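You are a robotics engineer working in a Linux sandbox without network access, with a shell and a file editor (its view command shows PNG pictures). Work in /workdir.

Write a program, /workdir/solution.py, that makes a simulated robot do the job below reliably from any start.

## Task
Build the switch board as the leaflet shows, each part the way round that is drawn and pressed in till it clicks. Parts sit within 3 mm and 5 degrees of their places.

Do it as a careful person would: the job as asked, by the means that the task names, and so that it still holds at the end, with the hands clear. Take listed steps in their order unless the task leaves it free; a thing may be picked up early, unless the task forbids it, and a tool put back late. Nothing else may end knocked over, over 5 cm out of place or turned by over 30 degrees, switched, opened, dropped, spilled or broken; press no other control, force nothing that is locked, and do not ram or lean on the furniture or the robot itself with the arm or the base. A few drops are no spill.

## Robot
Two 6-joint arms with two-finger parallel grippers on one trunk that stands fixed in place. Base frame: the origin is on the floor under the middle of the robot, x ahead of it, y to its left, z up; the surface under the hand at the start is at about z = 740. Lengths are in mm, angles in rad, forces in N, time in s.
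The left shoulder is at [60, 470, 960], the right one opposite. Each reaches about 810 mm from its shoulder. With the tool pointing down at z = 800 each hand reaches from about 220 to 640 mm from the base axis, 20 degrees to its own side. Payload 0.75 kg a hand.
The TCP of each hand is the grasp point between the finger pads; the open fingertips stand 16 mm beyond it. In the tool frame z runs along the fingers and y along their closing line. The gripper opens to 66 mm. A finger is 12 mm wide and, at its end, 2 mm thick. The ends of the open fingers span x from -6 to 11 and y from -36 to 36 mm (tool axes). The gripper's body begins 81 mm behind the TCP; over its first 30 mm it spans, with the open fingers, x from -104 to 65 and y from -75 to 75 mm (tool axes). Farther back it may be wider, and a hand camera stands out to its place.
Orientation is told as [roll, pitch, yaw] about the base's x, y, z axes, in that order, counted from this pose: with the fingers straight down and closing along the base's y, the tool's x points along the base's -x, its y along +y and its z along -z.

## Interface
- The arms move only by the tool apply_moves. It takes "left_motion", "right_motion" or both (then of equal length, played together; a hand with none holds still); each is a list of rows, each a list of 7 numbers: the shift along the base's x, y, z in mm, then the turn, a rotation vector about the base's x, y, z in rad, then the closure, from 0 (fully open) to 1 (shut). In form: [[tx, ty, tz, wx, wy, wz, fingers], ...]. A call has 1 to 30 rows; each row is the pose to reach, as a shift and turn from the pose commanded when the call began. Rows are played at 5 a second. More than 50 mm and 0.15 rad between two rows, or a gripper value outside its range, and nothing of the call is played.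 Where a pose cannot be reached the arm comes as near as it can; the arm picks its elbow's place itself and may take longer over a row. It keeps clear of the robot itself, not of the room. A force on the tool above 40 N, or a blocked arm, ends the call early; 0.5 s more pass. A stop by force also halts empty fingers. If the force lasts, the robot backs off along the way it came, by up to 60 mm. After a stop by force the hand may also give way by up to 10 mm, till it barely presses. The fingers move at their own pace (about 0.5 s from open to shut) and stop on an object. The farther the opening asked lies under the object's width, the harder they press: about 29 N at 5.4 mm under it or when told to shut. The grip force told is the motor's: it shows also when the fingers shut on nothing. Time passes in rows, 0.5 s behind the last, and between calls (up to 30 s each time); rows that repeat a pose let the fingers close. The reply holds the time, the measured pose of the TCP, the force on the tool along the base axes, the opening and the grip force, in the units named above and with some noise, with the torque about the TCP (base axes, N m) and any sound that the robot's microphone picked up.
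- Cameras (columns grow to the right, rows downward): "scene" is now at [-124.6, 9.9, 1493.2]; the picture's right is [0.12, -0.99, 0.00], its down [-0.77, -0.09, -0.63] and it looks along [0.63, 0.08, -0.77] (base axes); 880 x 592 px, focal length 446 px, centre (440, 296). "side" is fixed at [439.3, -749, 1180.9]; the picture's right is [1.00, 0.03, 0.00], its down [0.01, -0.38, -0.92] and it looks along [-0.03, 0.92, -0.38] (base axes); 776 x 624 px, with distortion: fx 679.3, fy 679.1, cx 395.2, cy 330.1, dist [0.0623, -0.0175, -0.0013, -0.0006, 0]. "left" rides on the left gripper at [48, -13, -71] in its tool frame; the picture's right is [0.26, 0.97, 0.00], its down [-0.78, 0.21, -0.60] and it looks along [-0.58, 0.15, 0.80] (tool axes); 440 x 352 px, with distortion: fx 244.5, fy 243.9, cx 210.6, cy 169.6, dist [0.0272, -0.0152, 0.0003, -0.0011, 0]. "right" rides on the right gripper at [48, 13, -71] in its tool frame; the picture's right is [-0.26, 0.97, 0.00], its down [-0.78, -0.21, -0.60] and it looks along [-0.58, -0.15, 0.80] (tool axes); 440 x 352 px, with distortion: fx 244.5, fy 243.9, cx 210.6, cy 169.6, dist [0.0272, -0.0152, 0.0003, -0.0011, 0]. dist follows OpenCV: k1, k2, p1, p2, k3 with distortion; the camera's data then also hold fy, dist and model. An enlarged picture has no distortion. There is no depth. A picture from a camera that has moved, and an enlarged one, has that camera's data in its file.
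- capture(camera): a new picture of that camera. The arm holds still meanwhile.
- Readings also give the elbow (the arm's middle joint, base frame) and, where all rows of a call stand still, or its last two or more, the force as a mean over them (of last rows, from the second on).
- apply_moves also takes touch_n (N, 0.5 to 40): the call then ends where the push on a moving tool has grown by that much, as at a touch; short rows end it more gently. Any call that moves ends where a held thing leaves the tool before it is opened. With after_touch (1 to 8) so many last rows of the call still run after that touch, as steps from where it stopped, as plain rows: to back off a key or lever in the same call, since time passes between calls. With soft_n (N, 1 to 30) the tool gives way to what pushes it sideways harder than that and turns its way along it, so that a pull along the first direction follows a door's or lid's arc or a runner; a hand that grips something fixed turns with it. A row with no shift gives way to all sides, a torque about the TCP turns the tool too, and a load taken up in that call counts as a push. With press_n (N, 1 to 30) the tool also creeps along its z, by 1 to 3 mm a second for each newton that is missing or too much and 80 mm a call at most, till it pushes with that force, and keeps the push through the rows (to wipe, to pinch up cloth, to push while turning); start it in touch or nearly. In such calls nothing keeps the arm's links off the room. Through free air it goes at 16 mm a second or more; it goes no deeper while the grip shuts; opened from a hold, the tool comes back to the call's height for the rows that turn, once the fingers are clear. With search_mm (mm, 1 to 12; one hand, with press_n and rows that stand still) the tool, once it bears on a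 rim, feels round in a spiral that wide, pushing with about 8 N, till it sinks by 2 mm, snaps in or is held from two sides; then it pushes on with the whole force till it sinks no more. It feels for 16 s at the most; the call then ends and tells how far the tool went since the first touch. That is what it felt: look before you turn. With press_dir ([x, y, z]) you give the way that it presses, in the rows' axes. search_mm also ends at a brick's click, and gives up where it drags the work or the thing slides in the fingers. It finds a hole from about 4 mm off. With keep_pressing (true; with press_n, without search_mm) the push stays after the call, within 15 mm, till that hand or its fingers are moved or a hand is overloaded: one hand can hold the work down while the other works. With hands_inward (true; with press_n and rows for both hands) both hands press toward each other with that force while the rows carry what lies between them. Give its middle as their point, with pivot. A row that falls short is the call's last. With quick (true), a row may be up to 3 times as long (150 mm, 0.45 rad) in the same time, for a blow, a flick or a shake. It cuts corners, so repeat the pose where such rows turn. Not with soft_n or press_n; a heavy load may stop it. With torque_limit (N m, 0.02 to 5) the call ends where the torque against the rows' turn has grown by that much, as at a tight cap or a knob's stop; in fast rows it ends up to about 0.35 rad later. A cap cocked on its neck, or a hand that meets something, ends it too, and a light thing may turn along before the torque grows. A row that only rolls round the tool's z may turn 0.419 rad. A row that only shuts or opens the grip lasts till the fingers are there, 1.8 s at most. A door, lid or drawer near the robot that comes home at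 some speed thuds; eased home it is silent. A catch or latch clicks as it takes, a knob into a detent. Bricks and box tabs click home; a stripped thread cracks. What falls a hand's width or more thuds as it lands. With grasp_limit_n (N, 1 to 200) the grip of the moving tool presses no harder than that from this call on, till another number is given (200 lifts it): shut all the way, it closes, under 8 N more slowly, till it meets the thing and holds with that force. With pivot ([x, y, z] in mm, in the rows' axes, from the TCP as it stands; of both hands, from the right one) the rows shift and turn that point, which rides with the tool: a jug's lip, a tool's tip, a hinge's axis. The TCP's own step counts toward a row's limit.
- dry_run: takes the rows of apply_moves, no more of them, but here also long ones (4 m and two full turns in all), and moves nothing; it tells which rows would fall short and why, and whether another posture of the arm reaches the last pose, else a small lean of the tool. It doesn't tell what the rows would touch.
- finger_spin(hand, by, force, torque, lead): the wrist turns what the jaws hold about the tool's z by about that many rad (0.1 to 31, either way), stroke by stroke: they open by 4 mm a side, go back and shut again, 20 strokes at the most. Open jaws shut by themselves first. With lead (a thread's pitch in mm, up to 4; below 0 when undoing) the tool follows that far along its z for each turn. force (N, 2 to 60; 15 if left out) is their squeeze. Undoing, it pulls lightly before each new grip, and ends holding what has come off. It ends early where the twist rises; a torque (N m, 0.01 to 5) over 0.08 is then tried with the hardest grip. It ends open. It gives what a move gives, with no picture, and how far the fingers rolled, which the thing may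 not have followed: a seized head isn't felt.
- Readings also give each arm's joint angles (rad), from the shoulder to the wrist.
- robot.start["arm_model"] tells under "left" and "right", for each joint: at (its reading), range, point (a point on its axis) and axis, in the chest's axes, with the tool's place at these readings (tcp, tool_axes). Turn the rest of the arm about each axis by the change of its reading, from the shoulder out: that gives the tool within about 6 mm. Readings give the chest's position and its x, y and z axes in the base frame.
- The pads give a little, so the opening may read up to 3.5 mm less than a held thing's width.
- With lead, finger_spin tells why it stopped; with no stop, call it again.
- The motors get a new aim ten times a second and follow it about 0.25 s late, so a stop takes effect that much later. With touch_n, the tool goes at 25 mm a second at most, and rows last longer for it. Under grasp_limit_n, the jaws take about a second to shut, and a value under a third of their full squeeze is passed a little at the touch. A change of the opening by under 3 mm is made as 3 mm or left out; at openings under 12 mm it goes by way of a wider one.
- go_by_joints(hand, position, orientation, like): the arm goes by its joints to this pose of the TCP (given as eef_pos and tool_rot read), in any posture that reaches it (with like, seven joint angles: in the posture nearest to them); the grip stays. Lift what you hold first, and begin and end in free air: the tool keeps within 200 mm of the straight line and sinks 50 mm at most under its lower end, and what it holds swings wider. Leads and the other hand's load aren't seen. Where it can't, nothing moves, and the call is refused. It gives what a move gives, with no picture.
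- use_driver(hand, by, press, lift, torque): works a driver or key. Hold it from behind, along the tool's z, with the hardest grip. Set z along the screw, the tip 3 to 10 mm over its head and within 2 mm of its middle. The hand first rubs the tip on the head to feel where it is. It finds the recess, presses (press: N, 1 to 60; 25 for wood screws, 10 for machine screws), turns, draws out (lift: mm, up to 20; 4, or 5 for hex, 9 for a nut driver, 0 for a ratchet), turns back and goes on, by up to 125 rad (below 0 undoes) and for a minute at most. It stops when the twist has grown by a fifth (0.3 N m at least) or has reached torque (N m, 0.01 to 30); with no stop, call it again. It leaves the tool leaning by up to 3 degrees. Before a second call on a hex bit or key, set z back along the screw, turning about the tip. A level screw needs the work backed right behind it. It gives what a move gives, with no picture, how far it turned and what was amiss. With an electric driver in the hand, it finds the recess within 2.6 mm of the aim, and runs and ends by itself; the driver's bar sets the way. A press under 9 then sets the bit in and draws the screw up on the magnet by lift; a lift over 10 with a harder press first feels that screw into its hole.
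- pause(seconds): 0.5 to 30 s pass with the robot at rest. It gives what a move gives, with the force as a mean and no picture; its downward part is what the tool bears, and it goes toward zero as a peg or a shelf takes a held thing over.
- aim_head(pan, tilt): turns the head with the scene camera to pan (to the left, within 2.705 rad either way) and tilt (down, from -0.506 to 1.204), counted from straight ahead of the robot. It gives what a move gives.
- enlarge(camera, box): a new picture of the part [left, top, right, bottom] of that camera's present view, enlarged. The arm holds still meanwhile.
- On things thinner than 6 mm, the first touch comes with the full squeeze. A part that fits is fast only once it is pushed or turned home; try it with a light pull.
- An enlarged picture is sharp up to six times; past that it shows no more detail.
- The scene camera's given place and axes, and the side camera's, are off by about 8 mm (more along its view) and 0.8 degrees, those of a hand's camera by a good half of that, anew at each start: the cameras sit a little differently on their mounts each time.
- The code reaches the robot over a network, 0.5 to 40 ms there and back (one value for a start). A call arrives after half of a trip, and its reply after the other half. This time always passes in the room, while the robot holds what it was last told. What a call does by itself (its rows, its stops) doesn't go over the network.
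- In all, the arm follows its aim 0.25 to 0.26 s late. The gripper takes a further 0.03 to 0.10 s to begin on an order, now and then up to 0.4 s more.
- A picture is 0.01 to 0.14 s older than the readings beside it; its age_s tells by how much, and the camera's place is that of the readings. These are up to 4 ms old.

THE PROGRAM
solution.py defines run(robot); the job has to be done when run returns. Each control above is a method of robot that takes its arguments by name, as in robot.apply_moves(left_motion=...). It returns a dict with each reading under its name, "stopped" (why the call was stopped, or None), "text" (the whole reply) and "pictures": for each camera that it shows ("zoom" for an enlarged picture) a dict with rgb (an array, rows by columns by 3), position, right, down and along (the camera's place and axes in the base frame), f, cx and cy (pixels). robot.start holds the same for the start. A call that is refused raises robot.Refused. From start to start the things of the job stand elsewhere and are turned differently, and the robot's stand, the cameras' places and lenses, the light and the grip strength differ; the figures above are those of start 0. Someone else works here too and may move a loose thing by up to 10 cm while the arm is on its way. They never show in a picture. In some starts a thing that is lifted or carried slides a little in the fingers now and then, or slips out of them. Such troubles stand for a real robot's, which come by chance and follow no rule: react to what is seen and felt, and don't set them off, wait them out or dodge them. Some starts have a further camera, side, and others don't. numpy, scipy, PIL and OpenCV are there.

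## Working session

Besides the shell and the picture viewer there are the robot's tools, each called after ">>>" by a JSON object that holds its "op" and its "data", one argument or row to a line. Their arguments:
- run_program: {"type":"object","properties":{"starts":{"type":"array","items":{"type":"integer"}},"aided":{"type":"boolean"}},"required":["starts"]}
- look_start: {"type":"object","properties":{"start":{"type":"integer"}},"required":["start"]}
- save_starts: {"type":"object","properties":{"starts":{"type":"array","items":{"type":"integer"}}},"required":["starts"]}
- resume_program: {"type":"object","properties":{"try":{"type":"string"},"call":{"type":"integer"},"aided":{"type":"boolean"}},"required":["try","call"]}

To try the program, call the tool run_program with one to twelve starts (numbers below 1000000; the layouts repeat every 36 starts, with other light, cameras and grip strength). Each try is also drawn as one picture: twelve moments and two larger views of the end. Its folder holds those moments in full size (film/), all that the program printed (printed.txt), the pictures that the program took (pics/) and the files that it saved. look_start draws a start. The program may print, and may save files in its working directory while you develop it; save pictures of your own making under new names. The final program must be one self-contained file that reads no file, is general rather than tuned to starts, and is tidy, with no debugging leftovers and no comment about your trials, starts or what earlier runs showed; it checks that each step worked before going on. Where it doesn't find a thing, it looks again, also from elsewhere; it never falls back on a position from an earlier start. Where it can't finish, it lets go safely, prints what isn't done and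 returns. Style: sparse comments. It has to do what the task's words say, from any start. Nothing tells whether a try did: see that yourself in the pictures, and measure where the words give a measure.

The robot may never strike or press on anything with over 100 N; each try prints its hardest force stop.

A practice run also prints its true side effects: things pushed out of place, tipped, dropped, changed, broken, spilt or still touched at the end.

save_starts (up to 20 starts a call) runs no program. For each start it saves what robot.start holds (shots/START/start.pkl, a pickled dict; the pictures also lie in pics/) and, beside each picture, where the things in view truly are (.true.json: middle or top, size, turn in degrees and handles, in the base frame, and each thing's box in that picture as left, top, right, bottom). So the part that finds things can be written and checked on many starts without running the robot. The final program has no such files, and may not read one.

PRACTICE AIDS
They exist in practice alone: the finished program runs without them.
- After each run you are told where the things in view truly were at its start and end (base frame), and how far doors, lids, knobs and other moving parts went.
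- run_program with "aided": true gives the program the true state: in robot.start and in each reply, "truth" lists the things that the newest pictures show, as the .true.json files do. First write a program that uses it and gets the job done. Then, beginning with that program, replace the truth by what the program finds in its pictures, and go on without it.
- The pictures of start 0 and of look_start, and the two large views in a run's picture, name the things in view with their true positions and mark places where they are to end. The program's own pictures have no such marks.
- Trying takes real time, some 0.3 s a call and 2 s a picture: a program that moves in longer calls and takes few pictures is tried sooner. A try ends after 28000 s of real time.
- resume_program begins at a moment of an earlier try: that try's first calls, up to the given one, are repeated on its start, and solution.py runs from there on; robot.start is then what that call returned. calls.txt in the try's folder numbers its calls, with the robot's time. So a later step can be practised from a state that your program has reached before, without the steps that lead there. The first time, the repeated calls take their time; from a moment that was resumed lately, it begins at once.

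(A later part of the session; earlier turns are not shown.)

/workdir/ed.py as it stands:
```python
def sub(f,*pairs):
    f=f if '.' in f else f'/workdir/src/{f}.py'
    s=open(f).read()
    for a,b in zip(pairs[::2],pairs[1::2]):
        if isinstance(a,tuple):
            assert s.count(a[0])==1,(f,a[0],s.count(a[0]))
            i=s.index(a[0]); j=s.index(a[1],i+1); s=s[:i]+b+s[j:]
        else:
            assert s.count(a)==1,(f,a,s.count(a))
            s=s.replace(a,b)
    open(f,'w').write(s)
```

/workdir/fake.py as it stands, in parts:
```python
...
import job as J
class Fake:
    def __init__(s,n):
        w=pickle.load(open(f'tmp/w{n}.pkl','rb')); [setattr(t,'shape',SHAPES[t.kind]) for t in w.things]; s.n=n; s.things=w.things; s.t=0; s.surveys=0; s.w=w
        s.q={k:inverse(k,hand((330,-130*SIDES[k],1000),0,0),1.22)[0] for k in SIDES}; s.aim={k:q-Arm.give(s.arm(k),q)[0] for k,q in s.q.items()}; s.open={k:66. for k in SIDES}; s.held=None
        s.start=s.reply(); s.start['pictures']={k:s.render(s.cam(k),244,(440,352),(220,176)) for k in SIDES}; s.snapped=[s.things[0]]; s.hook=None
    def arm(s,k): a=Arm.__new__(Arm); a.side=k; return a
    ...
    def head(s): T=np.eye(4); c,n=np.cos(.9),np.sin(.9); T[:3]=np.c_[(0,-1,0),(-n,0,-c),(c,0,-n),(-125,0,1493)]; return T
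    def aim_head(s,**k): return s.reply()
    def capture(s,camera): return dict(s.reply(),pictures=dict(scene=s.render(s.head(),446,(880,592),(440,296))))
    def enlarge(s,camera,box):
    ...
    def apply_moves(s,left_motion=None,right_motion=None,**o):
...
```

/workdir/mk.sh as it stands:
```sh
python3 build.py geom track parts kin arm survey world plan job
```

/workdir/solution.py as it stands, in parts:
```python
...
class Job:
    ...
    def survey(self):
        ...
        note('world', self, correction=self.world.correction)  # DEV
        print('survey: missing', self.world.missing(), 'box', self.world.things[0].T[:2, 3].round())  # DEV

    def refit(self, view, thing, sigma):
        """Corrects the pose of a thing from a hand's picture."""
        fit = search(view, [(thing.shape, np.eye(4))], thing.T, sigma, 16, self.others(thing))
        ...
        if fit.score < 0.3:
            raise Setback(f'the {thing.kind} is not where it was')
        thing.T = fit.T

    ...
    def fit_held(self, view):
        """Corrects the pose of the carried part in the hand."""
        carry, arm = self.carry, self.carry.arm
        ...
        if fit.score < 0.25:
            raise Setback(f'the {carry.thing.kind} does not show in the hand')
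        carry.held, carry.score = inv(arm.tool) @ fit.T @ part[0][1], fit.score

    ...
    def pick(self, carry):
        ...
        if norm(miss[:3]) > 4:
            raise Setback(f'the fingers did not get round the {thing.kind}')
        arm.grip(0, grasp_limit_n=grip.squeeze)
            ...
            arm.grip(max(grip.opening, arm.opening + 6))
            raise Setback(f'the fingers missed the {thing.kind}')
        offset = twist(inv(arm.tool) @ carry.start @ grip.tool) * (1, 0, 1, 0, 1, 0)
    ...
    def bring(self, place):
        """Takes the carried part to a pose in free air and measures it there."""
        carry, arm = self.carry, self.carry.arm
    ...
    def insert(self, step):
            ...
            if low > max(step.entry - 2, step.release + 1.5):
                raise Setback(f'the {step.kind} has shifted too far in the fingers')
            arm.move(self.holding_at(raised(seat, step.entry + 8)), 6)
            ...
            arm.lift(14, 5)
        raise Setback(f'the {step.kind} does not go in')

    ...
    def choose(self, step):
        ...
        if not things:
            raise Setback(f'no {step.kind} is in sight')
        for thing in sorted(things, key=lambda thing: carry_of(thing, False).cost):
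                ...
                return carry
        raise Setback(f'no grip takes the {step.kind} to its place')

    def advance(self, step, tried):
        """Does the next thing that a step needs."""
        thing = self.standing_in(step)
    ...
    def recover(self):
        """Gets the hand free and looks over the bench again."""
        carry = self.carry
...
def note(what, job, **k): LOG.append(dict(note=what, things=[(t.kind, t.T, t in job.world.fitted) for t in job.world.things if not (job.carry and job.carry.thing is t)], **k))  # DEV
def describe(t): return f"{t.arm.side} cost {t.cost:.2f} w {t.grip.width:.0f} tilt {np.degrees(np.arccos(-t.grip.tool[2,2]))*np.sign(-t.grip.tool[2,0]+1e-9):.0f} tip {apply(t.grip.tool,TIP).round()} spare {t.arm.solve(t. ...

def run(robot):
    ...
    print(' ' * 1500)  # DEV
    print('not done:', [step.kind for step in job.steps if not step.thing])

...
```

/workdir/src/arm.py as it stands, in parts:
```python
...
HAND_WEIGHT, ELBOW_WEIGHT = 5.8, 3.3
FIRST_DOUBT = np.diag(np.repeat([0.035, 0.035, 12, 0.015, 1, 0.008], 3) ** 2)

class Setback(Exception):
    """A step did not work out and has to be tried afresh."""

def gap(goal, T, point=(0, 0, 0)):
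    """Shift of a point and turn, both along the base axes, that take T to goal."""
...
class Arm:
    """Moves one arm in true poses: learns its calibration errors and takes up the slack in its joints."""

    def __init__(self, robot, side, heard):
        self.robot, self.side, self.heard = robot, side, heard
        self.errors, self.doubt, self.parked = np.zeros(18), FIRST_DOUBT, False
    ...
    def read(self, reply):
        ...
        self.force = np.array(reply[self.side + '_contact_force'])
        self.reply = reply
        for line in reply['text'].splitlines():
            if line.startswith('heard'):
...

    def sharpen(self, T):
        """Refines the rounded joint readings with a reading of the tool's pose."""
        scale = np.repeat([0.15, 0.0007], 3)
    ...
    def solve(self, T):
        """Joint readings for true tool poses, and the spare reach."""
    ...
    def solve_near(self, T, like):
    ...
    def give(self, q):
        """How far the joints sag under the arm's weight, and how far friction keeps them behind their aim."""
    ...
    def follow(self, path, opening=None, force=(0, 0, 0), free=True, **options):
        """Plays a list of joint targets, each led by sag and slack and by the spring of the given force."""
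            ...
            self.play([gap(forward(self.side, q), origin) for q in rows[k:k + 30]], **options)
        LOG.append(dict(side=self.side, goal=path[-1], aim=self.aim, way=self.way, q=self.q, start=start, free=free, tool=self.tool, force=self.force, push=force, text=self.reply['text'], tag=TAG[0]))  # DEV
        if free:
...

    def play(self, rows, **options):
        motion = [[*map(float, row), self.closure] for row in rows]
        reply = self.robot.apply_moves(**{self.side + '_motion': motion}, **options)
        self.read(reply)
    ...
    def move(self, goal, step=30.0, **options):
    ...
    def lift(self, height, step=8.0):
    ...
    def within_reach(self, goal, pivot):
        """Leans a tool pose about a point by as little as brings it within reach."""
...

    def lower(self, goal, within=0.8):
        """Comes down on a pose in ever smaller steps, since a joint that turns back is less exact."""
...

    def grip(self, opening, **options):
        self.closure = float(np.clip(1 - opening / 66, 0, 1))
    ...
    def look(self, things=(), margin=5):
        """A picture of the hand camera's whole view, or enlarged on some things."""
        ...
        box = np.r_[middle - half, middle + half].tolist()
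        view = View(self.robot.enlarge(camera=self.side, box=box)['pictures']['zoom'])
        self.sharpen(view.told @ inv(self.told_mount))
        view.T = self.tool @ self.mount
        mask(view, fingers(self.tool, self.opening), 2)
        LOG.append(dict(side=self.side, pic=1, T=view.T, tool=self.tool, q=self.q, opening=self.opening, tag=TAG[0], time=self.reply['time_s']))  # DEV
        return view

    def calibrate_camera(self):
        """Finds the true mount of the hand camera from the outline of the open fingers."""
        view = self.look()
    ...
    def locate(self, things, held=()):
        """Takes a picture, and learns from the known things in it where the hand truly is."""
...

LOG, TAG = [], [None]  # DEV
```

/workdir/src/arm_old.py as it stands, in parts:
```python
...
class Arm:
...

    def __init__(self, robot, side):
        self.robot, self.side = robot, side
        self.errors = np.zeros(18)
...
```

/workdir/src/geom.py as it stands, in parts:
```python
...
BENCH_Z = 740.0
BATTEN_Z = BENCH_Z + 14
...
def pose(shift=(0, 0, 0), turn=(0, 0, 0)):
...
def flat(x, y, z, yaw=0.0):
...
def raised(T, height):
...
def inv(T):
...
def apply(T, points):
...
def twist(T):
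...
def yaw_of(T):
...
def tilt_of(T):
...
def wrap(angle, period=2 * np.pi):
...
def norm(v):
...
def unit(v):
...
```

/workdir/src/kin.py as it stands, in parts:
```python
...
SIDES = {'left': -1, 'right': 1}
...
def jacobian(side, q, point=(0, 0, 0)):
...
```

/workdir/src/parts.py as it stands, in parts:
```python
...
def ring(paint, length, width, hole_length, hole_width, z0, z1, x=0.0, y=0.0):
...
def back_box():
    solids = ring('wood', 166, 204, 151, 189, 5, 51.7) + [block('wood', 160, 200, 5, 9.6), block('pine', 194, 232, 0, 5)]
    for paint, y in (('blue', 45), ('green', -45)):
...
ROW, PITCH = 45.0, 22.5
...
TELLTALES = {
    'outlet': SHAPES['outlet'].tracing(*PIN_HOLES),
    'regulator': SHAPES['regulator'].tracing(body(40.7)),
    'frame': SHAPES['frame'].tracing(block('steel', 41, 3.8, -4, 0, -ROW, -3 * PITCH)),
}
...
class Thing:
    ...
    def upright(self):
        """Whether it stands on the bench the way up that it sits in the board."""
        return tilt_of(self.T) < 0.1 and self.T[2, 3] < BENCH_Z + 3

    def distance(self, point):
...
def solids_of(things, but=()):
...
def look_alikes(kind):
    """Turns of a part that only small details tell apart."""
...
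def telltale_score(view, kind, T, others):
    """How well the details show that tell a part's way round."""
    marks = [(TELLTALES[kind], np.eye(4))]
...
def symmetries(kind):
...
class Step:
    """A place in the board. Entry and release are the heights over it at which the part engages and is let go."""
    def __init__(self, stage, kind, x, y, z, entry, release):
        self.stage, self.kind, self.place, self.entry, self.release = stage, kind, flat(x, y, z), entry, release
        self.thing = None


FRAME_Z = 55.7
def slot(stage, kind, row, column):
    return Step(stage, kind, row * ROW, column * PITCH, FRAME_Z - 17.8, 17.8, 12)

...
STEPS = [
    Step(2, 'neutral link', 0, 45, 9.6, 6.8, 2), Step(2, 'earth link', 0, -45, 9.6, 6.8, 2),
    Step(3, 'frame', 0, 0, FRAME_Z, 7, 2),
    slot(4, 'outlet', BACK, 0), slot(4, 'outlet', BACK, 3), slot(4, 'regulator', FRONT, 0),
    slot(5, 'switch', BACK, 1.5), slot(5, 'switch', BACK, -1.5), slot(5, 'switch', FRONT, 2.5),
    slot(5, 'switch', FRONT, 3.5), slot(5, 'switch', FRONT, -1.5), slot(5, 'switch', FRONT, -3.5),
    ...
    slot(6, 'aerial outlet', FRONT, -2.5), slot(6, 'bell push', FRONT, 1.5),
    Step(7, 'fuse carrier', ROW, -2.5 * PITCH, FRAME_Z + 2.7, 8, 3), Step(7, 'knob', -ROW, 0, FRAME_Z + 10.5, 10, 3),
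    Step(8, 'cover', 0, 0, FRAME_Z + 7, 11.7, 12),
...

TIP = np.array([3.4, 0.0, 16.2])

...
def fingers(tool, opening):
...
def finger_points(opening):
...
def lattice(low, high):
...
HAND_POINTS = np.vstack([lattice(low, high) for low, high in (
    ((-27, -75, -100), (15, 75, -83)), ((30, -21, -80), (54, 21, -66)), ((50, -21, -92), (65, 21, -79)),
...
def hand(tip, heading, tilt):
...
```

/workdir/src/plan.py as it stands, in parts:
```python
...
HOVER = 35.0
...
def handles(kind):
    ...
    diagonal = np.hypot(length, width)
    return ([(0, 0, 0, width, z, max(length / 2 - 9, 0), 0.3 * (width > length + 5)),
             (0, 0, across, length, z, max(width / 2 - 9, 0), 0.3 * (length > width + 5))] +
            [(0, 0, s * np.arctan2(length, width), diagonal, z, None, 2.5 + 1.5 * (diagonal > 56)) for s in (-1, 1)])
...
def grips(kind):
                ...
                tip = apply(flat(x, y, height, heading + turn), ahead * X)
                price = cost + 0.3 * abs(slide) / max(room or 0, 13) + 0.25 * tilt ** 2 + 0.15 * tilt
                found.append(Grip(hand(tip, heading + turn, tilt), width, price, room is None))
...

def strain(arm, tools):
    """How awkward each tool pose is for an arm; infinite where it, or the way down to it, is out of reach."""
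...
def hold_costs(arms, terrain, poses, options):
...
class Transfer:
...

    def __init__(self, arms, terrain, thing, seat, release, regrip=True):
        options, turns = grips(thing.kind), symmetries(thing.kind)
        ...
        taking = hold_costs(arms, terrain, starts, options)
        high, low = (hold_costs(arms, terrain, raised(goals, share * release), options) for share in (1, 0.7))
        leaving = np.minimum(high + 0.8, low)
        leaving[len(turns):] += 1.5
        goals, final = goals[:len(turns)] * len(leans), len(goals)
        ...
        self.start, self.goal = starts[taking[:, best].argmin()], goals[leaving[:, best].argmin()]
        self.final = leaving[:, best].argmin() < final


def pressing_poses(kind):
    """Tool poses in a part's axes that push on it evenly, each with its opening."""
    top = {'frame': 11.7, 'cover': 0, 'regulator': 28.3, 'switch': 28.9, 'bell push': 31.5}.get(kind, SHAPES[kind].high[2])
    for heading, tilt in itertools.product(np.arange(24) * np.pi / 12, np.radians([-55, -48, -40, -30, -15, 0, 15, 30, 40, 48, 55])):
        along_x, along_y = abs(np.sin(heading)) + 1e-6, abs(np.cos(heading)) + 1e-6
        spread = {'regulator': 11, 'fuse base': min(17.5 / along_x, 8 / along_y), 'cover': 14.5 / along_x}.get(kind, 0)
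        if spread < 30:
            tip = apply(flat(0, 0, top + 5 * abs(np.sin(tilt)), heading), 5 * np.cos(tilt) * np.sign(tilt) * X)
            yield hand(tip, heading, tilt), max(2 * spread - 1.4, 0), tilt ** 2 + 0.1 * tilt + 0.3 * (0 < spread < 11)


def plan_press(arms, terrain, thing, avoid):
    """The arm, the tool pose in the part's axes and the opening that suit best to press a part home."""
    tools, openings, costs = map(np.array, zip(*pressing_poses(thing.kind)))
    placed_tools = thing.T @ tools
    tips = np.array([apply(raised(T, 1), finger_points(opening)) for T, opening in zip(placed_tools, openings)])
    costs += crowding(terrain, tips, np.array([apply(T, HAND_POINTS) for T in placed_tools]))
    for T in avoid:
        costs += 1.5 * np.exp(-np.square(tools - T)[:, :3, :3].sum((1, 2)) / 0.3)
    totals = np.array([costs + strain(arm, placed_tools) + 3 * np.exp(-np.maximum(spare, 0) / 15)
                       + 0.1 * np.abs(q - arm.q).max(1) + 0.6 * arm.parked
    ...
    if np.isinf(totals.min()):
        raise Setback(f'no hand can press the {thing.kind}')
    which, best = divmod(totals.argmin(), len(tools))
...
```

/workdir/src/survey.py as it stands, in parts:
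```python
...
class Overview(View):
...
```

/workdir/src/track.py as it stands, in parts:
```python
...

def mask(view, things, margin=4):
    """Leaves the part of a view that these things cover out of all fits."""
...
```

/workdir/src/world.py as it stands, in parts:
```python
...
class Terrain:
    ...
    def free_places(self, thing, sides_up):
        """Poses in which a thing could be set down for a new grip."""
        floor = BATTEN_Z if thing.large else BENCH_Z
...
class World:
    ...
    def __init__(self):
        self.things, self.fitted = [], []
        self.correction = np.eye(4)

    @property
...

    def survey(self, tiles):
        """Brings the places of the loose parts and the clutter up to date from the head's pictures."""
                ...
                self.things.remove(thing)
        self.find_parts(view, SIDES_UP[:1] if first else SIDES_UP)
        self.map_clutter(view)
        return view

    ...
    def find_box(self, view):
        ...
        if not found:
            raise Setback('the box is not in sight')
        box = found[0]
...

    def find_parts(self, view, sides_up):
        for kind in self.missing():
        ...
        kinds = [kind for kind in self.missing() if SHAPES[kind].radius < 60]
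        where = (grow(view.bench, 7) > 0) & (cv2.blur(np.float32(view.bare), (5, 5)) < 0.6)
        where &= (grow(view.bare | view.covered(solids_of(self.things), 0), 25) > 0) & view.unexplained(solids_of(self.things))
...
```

```bash
cd /workdir && cp -r src tmp/src_014 && cat > tmp/e1.py <<'E'
from ed import sub
sub('parts',"ring('wood', 166, 204, 151, 189, 5, 51.7) + [block('wood', 160, 200, 5, 9.6)","ring('wood', 166, 204, 151, 189, 9.6, 51.7) + [block('wood', 166, 204, 5, 9.6)",
 "FRAME_Z - 17.8, 17.8, 12)","FRAME_Z - 17.4, 17.4, 12)",
 "FRAME_Z + 2.7, 8, 3), Step(7, 'knob', -ROW, 0, FRAME_Z + 10.5, 10, 3)","FRAME_Z + 3.7, 7.3, 3), Step(7, 'knob', -ROW, 0, FRAME_Z + 11.2, 8, 3)",
 "        self.thing = None\n","        self.thing, self.tries, self.failed_grips, self.presses = None, 0, (), ()\n")
sub('track',"def mask(view","""def refined(view, shape, T, pivot, doubts, others):
    \"\"\"Pose and score of a thing under the least doubt about the pivot's pose that no greater one clearly beats.\"\"\"
    best, local = None, inv(pivot) @ T
    for sigma, reach in doubts:
        fit = search(view, [(shape, local)], pivot, sigma, reach * view.f / norm((pivot - view.T)[:3, 3]), others, 3)
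        if not best or fit.score > best.score + 0.11:
            best = fit
    return best.T @ local, best.score


def mask(view""")
sub('arm',"def gap(goal","""class Listener:
    \"\"\"Passes calls on to the robot, and counts the parts that were heard to click in and not to pop out again.\"\"\"

    def __init__(self, robot):
        self.robot, self.start, self.clicks = robot, robot.start, 0

    def call(self, control, **arguments):
        try:
            reply = getattr(self.robot, control)(**arguments)
        except self.robot.Refused as refusal:
            raise Setback(f'{control} was refused: {refusal}')
        for line in reply['text'].splitlines():
            if line.startswith('heard'):
                self.clicks += line.count('snap') - line.count('pop')
                print('   ', line)  # DEV
        CLOCK[0] = reply.get('time_s', CLOCK[0])  # DEV
        return reply


def gap(goal""",
 "FIRST_DOUBT = ","SHIFTS = np.mgrid[-5:5.1:0.25, -5:5.1:0.25, -9:1.1:0.25].reshape(3, -1).T\nFIRST_DOUBT = ",
 """    def __init__(self, robot, side, heard):
        self.robot, self.side, self.heard = robot, side, heard""","""    def __init__(self, robot, side):
        self.robot, self.side = robot, side""",
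 ("        self.reply = reply\n","\n    def sharpen"),"",
 ("        LOG.append(dict(side=self.side, goal=path[-1]","    def play"),"""        LOG.append(dict(side=self.side, goal=path[-1], aim=self.aim, way=self.way, q=self.q, start=start, free=free, tool=self.tool, force=self.force, push=force, tag=TAG[0]))  # DEV
        if free:
            self.correct_aim(start)

    def correct_aim(self, start):
        \"\"\"Corrects the reckoned aim of the motors by where the joints came to rest in free air.\"\"\"
        sag, slack = self.give(self.q)
        lead = self.aim + sag - self.q
        moved = (self.q - start) * self.way > 0.002
        self.aim = self.aim + 0.6 * (np.where(moved, np.sign(self.way) * slack, np.clip(lead, -slack, slack)) - lead)

""",
 "self.robot.apply_moves(**{self.side + '_motion': motion}, **options)","self.robot.call('apply_moves', **{self.side + '_motion': motion}, **options)",
 ("    def lower(self","    def grip("),'''    def shift(self, point, wanted, free):
        """Moves a point of the tool by a few mm. Turns are too coarse for that, and so is turning the shoulder back."""
        start, (sag, slack) = self.q, self.give(self.q)
        per_mm = np.linalg.pinv(jacobian(self.side, self.aim))[:, :3]
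        lead = self.aim + sag - start + SHIFTS @ per_mm.T
        miss = wanted - (lead - np.clip(lead, -slack, slack)) @ jacobian(self.side, start + self.errors[:6], point)[:3].T
        best = np.argmin(miss ** 2 @ (1, 1, 0.5) + SHIFTS ** 2 @ (0.02, 0.02, 0) - 1000 * np.minimum(lead[:, 1], 0))
        self.aim, self.way = self.aim + per_mm @ SHIFTS[best], np.clip(lead[best] / slack, -1, 1)
        before = apply(self.tool, point)  # DEV
        self.play([np.r_[SHIFTS[best], 0, 0, 0]] * 2)
        LOG.append(dict(side=self.side, shift=SHIFTS[best], wanted=wanted, expected=wanted - miss[best], got=apply(self.tool, point) - before, lead=lead[best], aim=self.aim, q=self.q, start=start, free=free, tool=self.tool, force=self.force, tag=TAG[0]))  # DEV
        if free:
            self.correct_aim(start)

    def sink(self, point, goal, rim):
        """Lowers a point of the tool to a place step by step, and tells whether it got there.

        From the height of the rim on, it expects a touch and gives way to the sides."""
        stalls, at = 0, apply(self.tool, point)
        while stalls < 2 and at[2] > goal[2] + 0.6:
            wanted = (goal - at) * (at[2] > rim - 1)
            wanted[2] = -min(np.clip((at[2] - rim) / 2.5, 1.8, 4), at[2] - goal[2] + 0.3)
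            self.shift(point, wanted, at[2] + wanted[2] > rim + 2)
            before, at = at, apply(self.tool, point)
            stalls = stalls + 1 if before[2] - at[2] < 0.4 else 0
            if TAG[0] == 'insert': print('   sink', (at - (*goal[:2], rim)).round(1))  # DEV
        return at[2] < goal[2] + 1.2

    def push(self, over, force):
        """Bears down with a force at the height where the tool stands, on the vertical through a pose."""
        target = raised(over, gap(self.tool, over, TIP)[2] - 0.7)
        self.follow([self.solve_near(target, self.q)], force=-force * Z, free=False)

''',
 "view = View(self.robot.enlarge(camera=self.side, box=box)['pictures']['zoom'])","view = View(self.robot.call('enlarge', camera=self.side, box=box)['pictures']['zoom'])\n        view.rgb *= np.clip(200 / np.percentile(view.rgb[::4, ::4], 98), 1, 1.7)",
 "tag=TAG[0], time=self.reply['time_s']))","tag=TAG[0], time=CLOCK[0]))",
 "        mask(view, fingers(self.tool, self.opening), 2)\n        return view\n\n\n","        mask(view, fingers(self.tool, self.opening), 2)\n        LOG[-1]['after'] = self.tool  # DEV\n        return view\n\n\n",
 "LOG, TAG = [], [None]","LOG, TAG, CLOCK = [], [None], [0]")
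sub('plan',"max(length / 2 - 9, 0), 0.3 * (width > length + 5))","max(length / 2 - 9, 0), 0.1 * (width > length + 5))","0.3 * (length > width + 5))","0.1 * (length > width + 5))",
 " + 0.25 * tilt ** 2 + 0.15 * tilt"," + 0.25 * tilt ** 2",
 "def strain(",'''def blindness(shape, grip):
    """Near 1 where the hand's camera sees a held part only from above, and so can hardly tell how it leans."""
    eye = apply(grip.tool, CAMERA)
    beside = np.maximum(np.abs(eye[:2]) - shape.high[:2], 0)
    return np.exp(-5 * norm(beside) / max(eye[2] - shape.high[2], 1)) * (shape.radius < 60)


def sameness(tools, tried):
    """How much each tool pose is like those that were tried."""
    return sum(np.exp(-np.square(np.array(tools) - T)[:, :3, :3].sum((1, 2)) / 0.3) for T in tried)


def strain(''',
 "def __init__(self, arms, terrain, thing, seat, release, regrip=True):","def __init__(self, arms, terrain, thing, seat, step, regrip=True):",
 "raised(goals, share * release)","raised(goals, share * step.release)",
 "        leaving = np.minimum(high + 0.8, low)\n","""        risk = (0.4 + 0.8 * len(step.failed_grips)) * np.array([blindness(thing.shape, grip) for grip in options])
        risk += sameness([grip.tool for grip in options], step.failed_grips)
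        leaving = np.minimum(high + 0.8, low) + np.tile(risk, len(arms))
""",
 "        self.final = leaving[:, best].argmin() < final\n",'''        self.final = leaving[:, best].argmin() < final

    def refuge(self):
        """A place to set the thing down when it cannot go to its goal."""
        places = self.terrain.free_places(self.thing, SIDES_UP[:1 if tilt_of(self.start) < 0.6 else 6])
        places = [T for T in places if norm((T - self.goal)[:2, 3]) > 50]
        costs = hold_costs([self.arm], self.terrain, places, [self.grip]) if places else np.inf
        return self.start if self.thing.upright or np.isinf(np.min(costs)) else places[costs.argmin()]
''',
 "'regulator': 28.3, 'switch': 28.9,","'regulator': 28.4, 'switch': 29.4,",
 "tilt ** 2 + 0.1 * tilt + 0.3 * (0 < spread < 11)","tilt ** 2 + 0.1 * tilt + 0.8 * (kind == 'fuse base' and spread * along_x < 16)",
 "def plan_press(arms, terrain, thing, avoid):","def plan_press(arms, terrain, step, seat):",
 "pressing_poses(thing.kind)))","pressing_poses(step.kind)))","placed_tools = thing.T @ tools","placed_tools = raised(seat, 2) @ tools",
 ("    for T in avoid:","    totals = "),"    costs += 1.5 * sameness(tools, step.presses)\n",
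 "no hand can press the {thing.kind}","no hand can press the {step.kind}")
sub('parts',"TIP = np.array([3.4, 0.0, 16.2])","TIP, CAMERA = np.array([3.4, 0.0, 16.2]), np.array([48.0, 0.0, -71.0])",
 "return tilt_of(self.T) < 0.1 and self.T[2, 3] < BENCH_Z + 3","return tilt_of(self.T) < 0.1 and self.T[2, 3] < (BATTEN_Z + 10 if self.large else BENCH_Z + 3)")
E
python3 - < tmp/e1.py && cat > src/job.py <<'E'
from plan import *


# ---------------------------------------------------------------- the job
# Doubts about a pose: spread along and about its axes, and how many mm to search.

ON_BENCH = ((4, 4, 0.8, 0.01, 0.01, 0.12), 8)
ON_BATTENS = ((3, 3, 3, 0.02, 0.02, 0.03), 9)
IN_PLACE = ((0.5, 0.5, 1.5, 0.012, 0.012, 0.006), 3)
ANYHOW = ((2.5, 2.5, 4, 0.08, 0.08, 0.06), 11)
HELD_FAST = ((0.4, 0.25, 0.3, 0.003, 0.0025, 0.003), 2.5)
SLID = ((0.8, 0.25, 0.8, 0.015, 0.025, 0.015), 6)
SLID_FAR = ((4, 0.3, 4, 0.015, 0.12, 0.015), 12)
SEARCH_PATTERN = [(0, 0), (0, 0), (1.3, 0), (-1.3, 0), (0, 1.3), (0, -1.3)]
MOST_TRIES = 16


class Job:
    def __init__(self, robot):
        self.robot, self.world = Listener(robot), World()
        self.arms = [Arm(self.robot, side) for side in SIDES]
        self.steps = [copy.copy(step) for step in STEPS]
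        self.carry, self.upset = None, True

    def seat(self, step):
        return self.world.things[0].T @ step.place

    def others(self, thing=None):
        return solids_of(self.world.things, [thing])

    # ------------------------------------------------------------ getting about

    def travel(self, arm, goal, opening=None):
        points = [finger_points(arm.opening), finger_points(opening or 0), HAND_POINTS]
        thing = self.carry and self.carry.thing
        if thing:
            points.append(apply(self.carry.held, lattice(thing.shape.low - 3 * Z, thing.shape.high)))
        arm.parked = False
        arm.follow(route(arm, Terrain(self.world, thing), goal, np.vstack(points)), opening)

    def park(self, but=None):
        for arm in self.arms:
            if arm is not but and not arm.parked:
                aside = hand((280, -600 * SIDES[arm.side], 1030), 0, 0)
                self.travel(arm, aside) if self.world.things else arm.follow([arm.solve(aside)[0]])
                arm.parked = True

    def approach(self, arm, goal, opening, but=None):
        self.park(arm)
        self.travel(arm, goal, opening)
        return arm.locate(self.others(but), solids_of([but] if but else []))

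    def calibrate(self, arm):
        inward, y = SIDES[arm.side], self.world.things[0].T[1, 3] / 2
        spots = (((380, y - 180 * inward, 900), 0, 0), ((420, y - 30 * inward, 880), inward, 0.4),
                 ((480, y - 150 * inward, 880), -2.4 * inward, -0.5))
        for spot in spots:
            self.park(arm)
            self.travel(arm, hand(*spot), 66)
            if arm.mount_score < 0.45:
                arm.calibrate_camera()
            if arm.mount_score > 0.3:
                arm.locate(self.others())

    # ------------------------------------------------------------ looking

    def survey(self):
        TAG[0] = 'survey'  # DEV
        self.park()
        self.robot.call('aim_head', pan=0, tilt=0.9)
        view, tiles = View(self.robot.call('capture', camera='scene')['pictures']['scene']), []
        for spot in itertools.product((380, 630), (-540, -180, 180, 540), [BENCH_Z + 10]):
            half = 235 * view.f / apply(inv(view.T), spot)[2] * view.size / view.size[0]
            middle = np.clip(view.project(spot), half, view.size - half)
            box = np.r_[middle - half, middle + half].tolist()
            tiles.append(View(self.robot.call('enlarge', camera='scene', box=box)['pictures']['zoom']))
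            LOG.append(dict(pic=1, tag='tile'))  # DEV
        self.world.survey(tiles)
        note('world', self, correction=self.world.correction)  # DEV
        print('survey: missing', self.world.missing(), 'box', self.world.things[0].T[:2, 3].round())  # DEV

    def refit(self, view, thing, doubts):
        """Corrects the pose of a thing from a hand's picture."""
        top = thing.T @ pose(0.8 * thing.shape.high[2] * Z)
        T, score = refined(view, thing.shape, thing.T, top, doubts, self.others(thing))
        print(' fit', thing.kind, round(score, 2), deg(twist(inv(thing.T) @ T)))  # DEV
        note('refit', self, kind=thing.kind, prior=thing.T, T=T, score=score)  # DEV
        if score < (0.5 if thing.large and thing.upright else 0.25):
            self.world.forget(thing)
            raise Setback(f'the {thing.kind} is not where it was')
        thing.T = T

    def check_way_round(self, view, thing):
        """Tells whether a part that has look-alike turns lies as was thought, and corrects its pose."""
        others, part = self.others(thing), [(thing.shape, np.eye(4))]
        fits = [Fit([view], part, thing.T @ turn, IN_PLACE[0], others) for turn in look_alikes(thing.kind)]
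        scores = [fit.score + telltale_score(view, thing.kind, fit.T, others) for fit in fits]
        print(' way round', np.round(scores, 2).tolist())  # DEV
        if max(scores) > scores[0] + 0.05:
            thing.T = fits[np.argmax(scores)].T
            return False
        return True

    def fit_held(self):
        """Corrects the pose of the carried part in the hand."""
        carry, arm, shape = self.carry, self.carry.arm, self.carry.thing.shape
        if arm.opening < carry.grip.width - 6:
            raise Setback(f'the {carry.thing.kind} has left the fingers')
        view = arm.look([(shape, arm.tool @ carry.held)], 9)
        tips, known = arm.tool @ pose(TIP), arm.tool @ carry.gripped
        others = self.others(carry.thing) + fingers(arm.tool, arm.opening)
        T, score = refined(view, shape, known, tips, (HELD_FAST, SLID), others)
        if score < 0.55:
            turned = [tips @ pose(turn=pitch * Y) for pitch in (-0.5, -0.33, -0.16, 0, 0.16, 0.33, 0.5)]
            fits = [refined(view, shape, pivot @ inv(tips) @ known, pivot, [SLID_FAR], others) for pivot in turned]
            T, score = max(fits + [(T, score)], key=lambda fit: fit[1] + 0.15 * (fit[0] is T))
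        print('  held', round(score, 2), deg(twist(inv(tips) @ T @ inv(known) @ tips)), 'open', arm.opening)  # DEV
        note('held', self, kind=carry.thing.kind, prior=known, T=T, score=score)  # DEV
        if score < 0.2:
            raise Setback(f'the {carry.thing.kind} does not show in the hand')
        carry.held = inv(arm.tool) @ T
        if norm(gap(T, known) * np.repeat([1, 30], 3)) > 2:
            carry.gripped = carry.held

    def fit_board(self, seat):
        """The seat as the carrying hand's camera shows it."""
        carry = self.carry
        view = carry.arm.look()
        held = [(carry.thing.shape, carry.arm.tool @ carry.held)]
        board = placed(inv(seat), solids_of(self.world.fitted))
        fit = search(view, board, seat, np.repeat([1.0, 0.005], 3), 8, held, 2)
        print('  board', round(fit.score, 2), fit.count, deg(twist(inv(seat) @ fit.T)))  # DEV
        note('board', self, prior=seat, T=fit.T, score=fit.score, held=held[0][1], kind=carry.thing.kind)  # DEV
        return fit.T

    # ------------------------------------------------------------ handling

    def pick(self, carry):
        """Takes a part up, or returns False if a close look calls for a new plan."""
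        TAG[0] = 'pick'  # DEV
        arm, thing, grip = carry.arm, carry.thing, carry.grip
        before, turn = thing.middle, inv(thing.T) @ carry.start
        view = self.approach(arm, raised(carry.start @ grip.tool, HOVER), grip.opening)
        self.refit(view, thing, [ON_BATTENS if thing.large else ON_BENCH if thing.upright else ANYHOW])
        if thing.kind in TELLTALES and not thing.large and not self.check_way_round(arm.look(solids_of([thing])), thing):
            return False
        if norm(thing.middle - before) > 5:
            return False
        carry.start = thing.T @ turn
        tips = apply(carry.start @ grip.tool, TIP)
        arm.move(raised(arm.within_reach(carry.start @ grip.tool, tips), 10), 7)
        arm.sink(TIP, tips, tips[2] - 1)
        print(' at grip', deg(gap(carry.start @ grip.tool, arm.tool, TIP)))  # DEV
        if norm(apply(arm.tool, TIP) - tips) > 4:
            raise Setback(f'the fingers did not get round the {thing.kind}')
        arm.grip(0, grasp_limit_n=grip.squeeze)
        print(' opening', arm.opening, 'of', round(grip.width, 1))  # DEV
        if abs(arm.opening + 1 - grip.width) > 3.5:
            arm.grip(max(grip.opening, arm.opening + 6))
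            raise Setback(f'the fingers missed the {thing.kind}')
        offset = twist(pose(-TIP) @ inv(arm.tool) @ carry.start @ grip.tool @ pose(TIP)) * (1, 0, 1, 1, 1, 0)
        carry.held = carry.gripped = pose(TIP + offset[:3], offset[3:]) @ pose(-TIP) @ inv(grip.tool)
        self.carry = carry
        arm.lift(25)
        return True

    def bring(self, place):
        """Takes the carried part to a pose in free air and measures it there."""
        carry, arm = self.carry, self.carry.arm
        self.travel(arm, self.holding_at(place))
        arm.locate(self.others(carry.thing), [(carry.thing.shape, arm.tool @ carry.held)])
        self.fit_held()

    def holding_at(self, place):
        return self.carry.arm.within_reach(place @ inv(self.carry.held), place[:3, 3])

    def lowest_hold(self, place):
        """The height over a place down to which the hand has room."""
        carry, tool = self.carry, self.holding_at(place)
        tips = np.vstack([finger_points(opening) for opening in (carry.grip.width, carry.grip.opening)])
        return max(1 - carry.terrain.clearance(apply(tool, tips), 0), 4 - carry.terrain.clearance(apply(tool, HAND_POINTS), 4))

    def let_go(self):
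        carry, arm, self.carry = self.carry, self.carry.arm, None
        carry.thing.T = arm.tool @ carry.held
        arm.grip(carry.grip.opening)
        arm.lift(HOVER)

    def set_down(self, place):
        TAG[0] = 'set'  # DEV
        carry, arm = self.carry, self.carry.arm
        self.bring(raised(place, HOVER))
        if self.lowest_hold(place) > 3:
            carry.held = inv(carry.grip.tool)
        arm.move(self.holding_at(raised(place, 8)), 7, free=False)
        arm.sink(carry.held[:3, 3], place[:3, 3] - 1.5 * Z, place[2, 3])
        print(' set down', deg(gap(place, arm.tool @ carry.held)))  # DEV
        self.let_go()
        carry.thing.T = flat(*(carry.thing.T - place)[:2, 3], 0) @ place

    def insert(self, step):
        TAG[0] = 'insert'  # DEV
        carry, arm = self.carry, self.carry.arm
        seat, step.presses = carry.goal, ()
        self.bring(raised(seat, step.entry + 26))
        for along, across in SEARCH_PATTERN:
            low = max(self.lowest_hold(carry.goal), 1.5, step.entry - 10)
            if low > max(step.entry - 2.5, step.release + 1.5):
                raise Setback(f'the {step.kind} has shifted too far in the fingers')
            arm.move(self.holding_at(raised(seat, step.entry + 12)), 5)
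            seat = self.fit_board(carry.goal)
            sideways = unit(arm.tool[:3, 1] * (1, 1, 0))
            goal = seat[:3, 3] + along * np.cross(sideways, Z) + across * sideways + low * Z
            arrived = arm.sink(carry.held[:3, 3], goal, seat[2, 3] + step.entry)
            for force in (2.5, 4.5, 0):
                if not arrived:
                    before = arm.tool
                    arm.push(before, force)
                    print('  push', force, deg(twist(inv(seat) @ arm.tool @ carry.held)))  # DEV
                    arrived = gap(before, arm.tool)[2] > 1.2 and arm.sink(carry.held[:3, 3], goal, np.inf)
            self.fit_held()
            there = inv(seat) @ arm.tool @ carry.held
            highest = there[2, 3] + np.abs(there[2, :2]) @ np.minimum(carry.thing.shape.high[:2], 22)
            print('  there', (along, across), deg(twist(there)), 'low', round(low, 1), arrived)  # DEV
            if highest < max(step.entry - 1.5, low + 1.5) and norm(there[:2, 3]) < 3:
                self.let_go()
                carry.thing.T = raised(carry.goal, 2)
                return
            arm.lift(step.entry + 22 - there[2, 3], 5)
        step.failed_grips += (carry.grip.tool,)
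        raise Setback(f'the {step.kind} does not go in')

    def press(self, step, thing):
        """Pushes a part that stands in its place with the fingertips, harder and harder, till it clicks."""
        TAG[0] = 'press'  # DEV
        seat, clicks = self.seat(step), self.robot.clicks
        arm, tool, opening = plan_press(self.arms, Terrain(self.world, thing), step, seat)
        print(' press', arm.side, 'tilt', round(np.degrees(np.arccos(-tool[2, 2]))), 'spare', round(float(arm.solve(seat @ tool)[1])))  # DEV
        view = self.approach(arm, raised(seat @ tool, step.entry + 14), opening)
        self.refit(view, thing, (IN_PLACE, ANYHOW))
        if not self.stands_in(thing, step):
            return False
        step.presses += (tool,)
        there = inv(seat) @ thing.T
        jammed = there[2, 3] > 4.5 and not thing.large
        high_side = np.clip(-there[:2, 2] / 0.08, -1, 1) * 0.55 * thing.shape.high[:2] * (jammed and not opening)
        goal = seat @ flat(*high_side, 0) @ tool
        tips = apply(goal, TIP)
        arm.move(raised(goal, max(there[2, 3], 2) + 8), 6, free=False)
        arm.sink(TIP, tips - Z, tips[2] + 1)
        for force in (4, 8, 12, 15, 18, 20, 22, 24, 26, 28):
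            height = gap(arm.tool, goal, TIP)[2]
            if self.robot.clicks > clicks or norm(arm.force) > 35.5 or norm(gap(goal, arm.tool, TIP)[:2]) > 6:
                break
            if force > 12 and (height > 4.5 or high_side.any()):
                break
            arm.push(goal, force)
            print('  push', force, deg(gap(arm.tool, goal, TIP)), arm.force)  # DEV
        arm.push(goal, 0)
        if height > 4.5:
            thing.T = raised(thing.T, height - there[2, 3])
        else:
            thing.T = seat @ flat(0, 0, 2, yaw_of(there))
        arm.lift(25)
        return self.robot.clicks > clicks

    # ------------------------------------------------------------ the steps

    def stands_in(self, thing, step):
        """Whether a part is far enough in the place of a step to be pressed home."""
        there = inv(self.seat(step)) @ thing.T
        top, turned = apply(there, 0.6 * thing.shape.high[2] * Z), wrap(yaw_of(there), 2 * np.pi / len(symmetries(step.kind)))
        return (thing.kind == step.kind and norm(top[:2]) < 3.5 and tilt_of(there) < 0.25 and abs(turned) < 0.2
                and there[2, 3] < (step.entry - 1.5 if len(step.presses) < 3 else 4.5))

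    def choose(self, step):
        def carry_of(thing, regrip):
            return Transfer(self.arms, Terrain(self.world, thing), thing, self.seat(step), step, regrip)

        things = [thing for thing in self.world.loose if thing.kind == step.kind]
        if not things:
            raise Setback(f'no {step.kind} is in sight')
        for thing in sorted(things, key=lambda thing: (thing.upright, carry_of(thing, False).cost)):
            carry = carry_of(thing, True)
            if np.isfinite(carry.cost):
                print('CARRY', step.kind, describe(carry), 't', CLOCK[0])  # DEV
                return carry
        raise Setback(f'no grip takes the {step.kind} to its place')

    def advance(self, step):
        """Does the next thing that a step needs."""
        thing = next((thing for thing in self.world.loose if self.stands_in(thing, step)), None)
        if not thing:
            carry = self.choose(step)
            if self.pick(carry):
                self.insert(step) if carry.final else self.set_down(carry.goal)
        elif self.unclicked() < 0 or self.press(step, thing):
            step.thing, thing.T, step.presses = thing, self.seat(step), ()
            self.world.fitted.append(thing)

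    def unclicked(self):
        return sum(step.thing is not None for step in self.steps) - self.robot.clicks

    def mend(self, near):
        """Presses on the fitted parts round a step's place till those that popped out have clicked in again."""
        fitted = [step for step in self.steps if step.thing]
        for step in sorted(fitted[2:] or fitted, key=lambda step: step.thing.distance(apply(self.seat(near), 10 * Z))):
            if self.unclicked() > 0 and len(step.presses) < 2:
                print('MEND', step.kind)  # DEV
                thing = step.thing
                self.world.fitted.remove(thing)
                try:
                    self.press(step, thing)
                finally:
                    if thing in self.world.things and self.stands_in(thing, step):
                        thing.T = self.seat(step)
                        self.world.fitted.append(thing)
                    else:
                        step.thing = None

    def recover(self):
        """Gets the hand free and looks over the bench again."""
        carry = self.carry
        if carry and carry.arm.opening > 5:
            try:
                carry.arm.lift(20)
                self.set_down(carry.refuge())
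            except Setback as setback:
                print(setback)
        if self.carry:
            self.let_go()
        self.survey()
        for arm in self.arms:
            if not arm.errors.any():
                self.calibrate(arm)
        self.upset = False

    def next_step(self):
        waiting = [step for step in self.steps if not step.thing]
        waiting = [step for step in waiting if step.tries < MOST_TRIES or step.kind == 'frame']  # DEV
        due = [step for step in waiting if step.stage == waiting[0].stage and step.tries < MOST_TRIES]
        return min(due, key=lambda step: step.tries // 8, default=None)

    def build(self):
        while step := self.next_step():
            if not step.tries: print('STEP', step.kind, step.place[:2, 3])  # DEV
            if CLOCK[0] > DEV_TIME: return  # DEV
            step.tries += 1
            try:
                if self.upset:
                    self.recover()
                self.mend(step)
                self.advance(step)
                self.mend(step)
            except Setback as setback:
                print('SETBACK', setback)
                if 'no grip' in str(setback): step.tries = 99; continue  # DEV
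                if 'in sight' in str(setback): step.tries += 6  # DEV
                self.upset = True


DEV_TIME = 1750  # DEV
def deg(g): return np.r_[g[:3], np.degrees(g[3:])].round(1)  # DEV
def note(what, job, **k): LOG.append(dict(note=what, things=[(t.kind, t.T, t in job.world.fitted) for t in job.world.things if not (job.carry and job.carry.thing is t)], **k))  # DEV
def describe(t): return f"{t.arm.side} cost {t.cost:.2f} w {t.grip.width:.0f} tilt {np.degrees(np.arccos(-t.grip.tool[2,2]))*np.sign(-t.grip.tool[2,0]+1e-9):.0f} tip {apply(t.grip.tool,TIP).round()} spare {t.arm.solve(t.start@t.grip.tool)[1]:.0f},{t.arm.solve(t.goal@t.grip.tool)[1]:.0f} {'FINAL' if t.final else 'stage '+str(t.goal[:2,3].round())}"  # DEV


def run(robot):
    np.set_printoptions(precision=1, suppress=True, linewidth=200)  # DEV
    job = Job(robot)
    try:
        job.build()
        job.park()
    except Exception:  # DEV
        import traceback; print(traceback.format_exc())  # DEV
    import pickle; pickle.dump(LOG, open('log.pkl', 'wb'))  # DEV
    print(' ' * 3200)  # DEV
    print('not done:', [step.kind for step in job.steps if not step.thing], job.unclicked(), CLOCK[0])
E
python3 - <<'E'
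from ed import sub
sub('world',"""        self.correction = np.eye(4)
""","""        self.correction, self.scenery, self.mirages = np.eye(4), 0, []
""",
"    def survey(self, tiles):",'''    def forget(self, thing):
        """Drops a thing that a closer look did not show."""
        self.things.remove(thing)
        self.mirages.append(thing)

    def survey(self, tiles):''',
"""        self.find_parts(view, SIDES_UP[:1] if first else SIDES_UP)
        self.map_clutter(view)
""","""        if not first:
            self.find_in_board(view)
        changed = cv2.blur(np.float32(norm(view.small - self.scenery) > 25), (5, 5)) > 0.4
        self.find_parts(view, SIDES_UP[:1] if first else SIDES_UP, changed)
        self.map_clutter(view)
        if not self.missing():
            self.scenery = view.small * ~view.covered(solids_of(self.things), 2)[..., None]
""",
"    def find_parts(self, view, sides_up):",'''    def find_in_board(self, view):
        """Looks for the missing parts in and on their own places."""
        for step in STEPS:
            seat, others = self.things[0].T @ step.place, solids_of(self.things)
            taken = any(thing.kind == step.kind and norm((thing.T - seat)[:2, 3]) < 15 for thing in self.things)
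            if step.kind in self.missing() and not taken:
                seen = best_of([view.examine(step.kind, raised(seat, height), (3, 3, 2, 0.05, 0.05, 0.05), others)
                                for height in (2, step.entry / 2, step.entry)])
                if seen.quality > 0.3:
                    self.things.append(seen)

    def find_parts(self, view, sides_up, where):''',
"        where = (grow(view.bench, 7) > 0) &","""        twice = [a for a, b in itertools.combinations(self.mirages, 2) if norm(a.middle - b.middle) < 8]
        where = where & ~view.covered(solids_of(twice), 3)
        where &= (grow(view.bench, 7) > 0) &""")
sub('fake.py',"class Fake:\n","class Fake:\n    class Refused(Exception): pass\n")
E
export OMP_NUM_THREADS=1 OPENBLAS_NUM_THREADS=1; sh mk.sh; (python3 fake.py 0 s > tmp/f0.txt 2>&1 &) ; timeout 500 python3 fake.py 3 s > tmp/f3.txt 2>&1; grep -h "SETBACK\|HIT\|Error\|CARRY\|not done" tmp/f0.txt tmp/f3.txt | cut -c1-150 | head -70
```

```text
CARRY neutral link left cost 0.06 w 14 tilt 15 tip [ 0.  0. 10.] spare 79,51 FINAL t 43.5
!!! HIT neutral link -1.7 press
!!! HIT neutral link -1.7 press
CARRY earth link left cost 0.40 w 14 tilt 30 tip [ 0.  0. 11.] spare 155,28 FINAL t 100.6
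!!! HIT earth link -1.4 press
!!! HIT earth link -1.4 press
!!! HIT earth link -1.4 press
!!! HIT earth link -1.4 press
!!! HIT earth link -1.4 press
CARRY frame left cost 1.33 w 14 tilt -30 tip [-45. -95.  -1.] spare 135,54 FINAL t 146.2
!!! HIT frame -3.0 press
!!! HIT frame -3.0 press
!!! HIT frame -1.7 press
!!! HIT frame -1.7 press
!!! HIT frame -1.7 press
!!! HIT frame -1.7 press
!!! HIT frame -1.7 press
CARRY outlet left cost 0.23 w 44 tilt 30 tip [ 0.  0. 24.] spare 117,52 FINAL t 208.3
!!! HIT outlet -2.5 press
!!! HIT outlet -2.5 press
CARRY outlet right cost 1.09 w 44 tilt 0 tip [ 0.  0. 21.] spare 101,84 stage [282.  -6.] t 257.4
CARRY outlet left cost 0.08 w 44 tilt 15 tip [ 0.  0. 22.] spare 74,45 FINAL t 290.8
!!! HIT outlet -2.6 press
!!! HIT outlet -2.6 press
CARRY regulator left cost 0.06 w 44 tilt 15 tip [ 0.  0. 22.] spare 279,70 FINAL t 344.9
!!! HIT regulator -3.1 press
!!! HIT regulator -3.1 press
!!! HIT regulator -1.8 press
!!! HIT regulator -1.8 press
!!! HIT regulator -1.8 press
!!! HIT regulator -1.8 press
!!! HIT regulator -1.8 press
CARRY switch left cost 0.14 w 22 tilt 30 tip [ 0.  0. 24.] spare 60,72 FINAL t 393.0
!!! HIT switch -2.0 press
!!! HIT switch -2.0 press
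CARRY switch left cost 0.42 w 22 tilt 30 tip [ 0.  0. 24.] spare 40,31 FINAL t 437.3
!!! HIT switch -1.4 press
!!! HIT switch -1.4 press
CARRY switch left cost 0.06 w 22 tilt 15 tip [ 0.  0. 22.] spare 102,116 FINAL t 489.6
!!! HIT switch -2.4 press
!!! HIT switch -2.4 press
!!! HIT switch -5.3 press
!!! HIT switch -5.3 press
!!! HIT switch -5.3 press
!!! HIT switch -5.3 press
!!! HIT switch -5.3 press
!!! HIT switch -4.0 press
!!! HIT switch -4.0 press
!!! HIT switch -4.0 press
!!! HIT switch -4.0 press
!!! HIT switch -4.0 press
CARRY switch left cost 0.14 w 44 tilt 15 tip [ 0.  0. 22.] spare 189,107 FINAL t 538.9
!!! HIT switch -2.3 press
!!! HIT switch -2.3 press
CARRY switch right cost 1.07 w 22 tilt 0 tip [ 0.  0. 21.] spare 191,100 stage [296. -32.] t 586.6
CARRY switch left cost 0.05 w 22 tilt 15 tip [ 0.  0. 22.] spare 79,60 FINAL t 616.4
!!! HIT switch -2.1 press
!!! HIT switch -2.1 press
CARRY switch right cost 1.33 w 44 tilt 55 tip [-0. -2. 25.] spare 248,14 FINAL t 670.1
!!! HIT switch -2.1 press
!!! HIT switch -2.1 press
CARRY fuse base left cost 1.27 w 22 tilt 40 tip [ 0.  0. 24.] spare 203,38 FINAL t 732.8
!!! HIT fuse base -2.0 press
!!! HIT fuse base -2.0 press
!!! HIT fuse base -3.0 press
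!!! HIT fuse base -3.0 press
!!! HIT fuse base -3.9 press
!!! HIT fuse base -3.9 press
!!! HIT fuse base -3.9 press
!!! HIT fuse base -3.9 press
```

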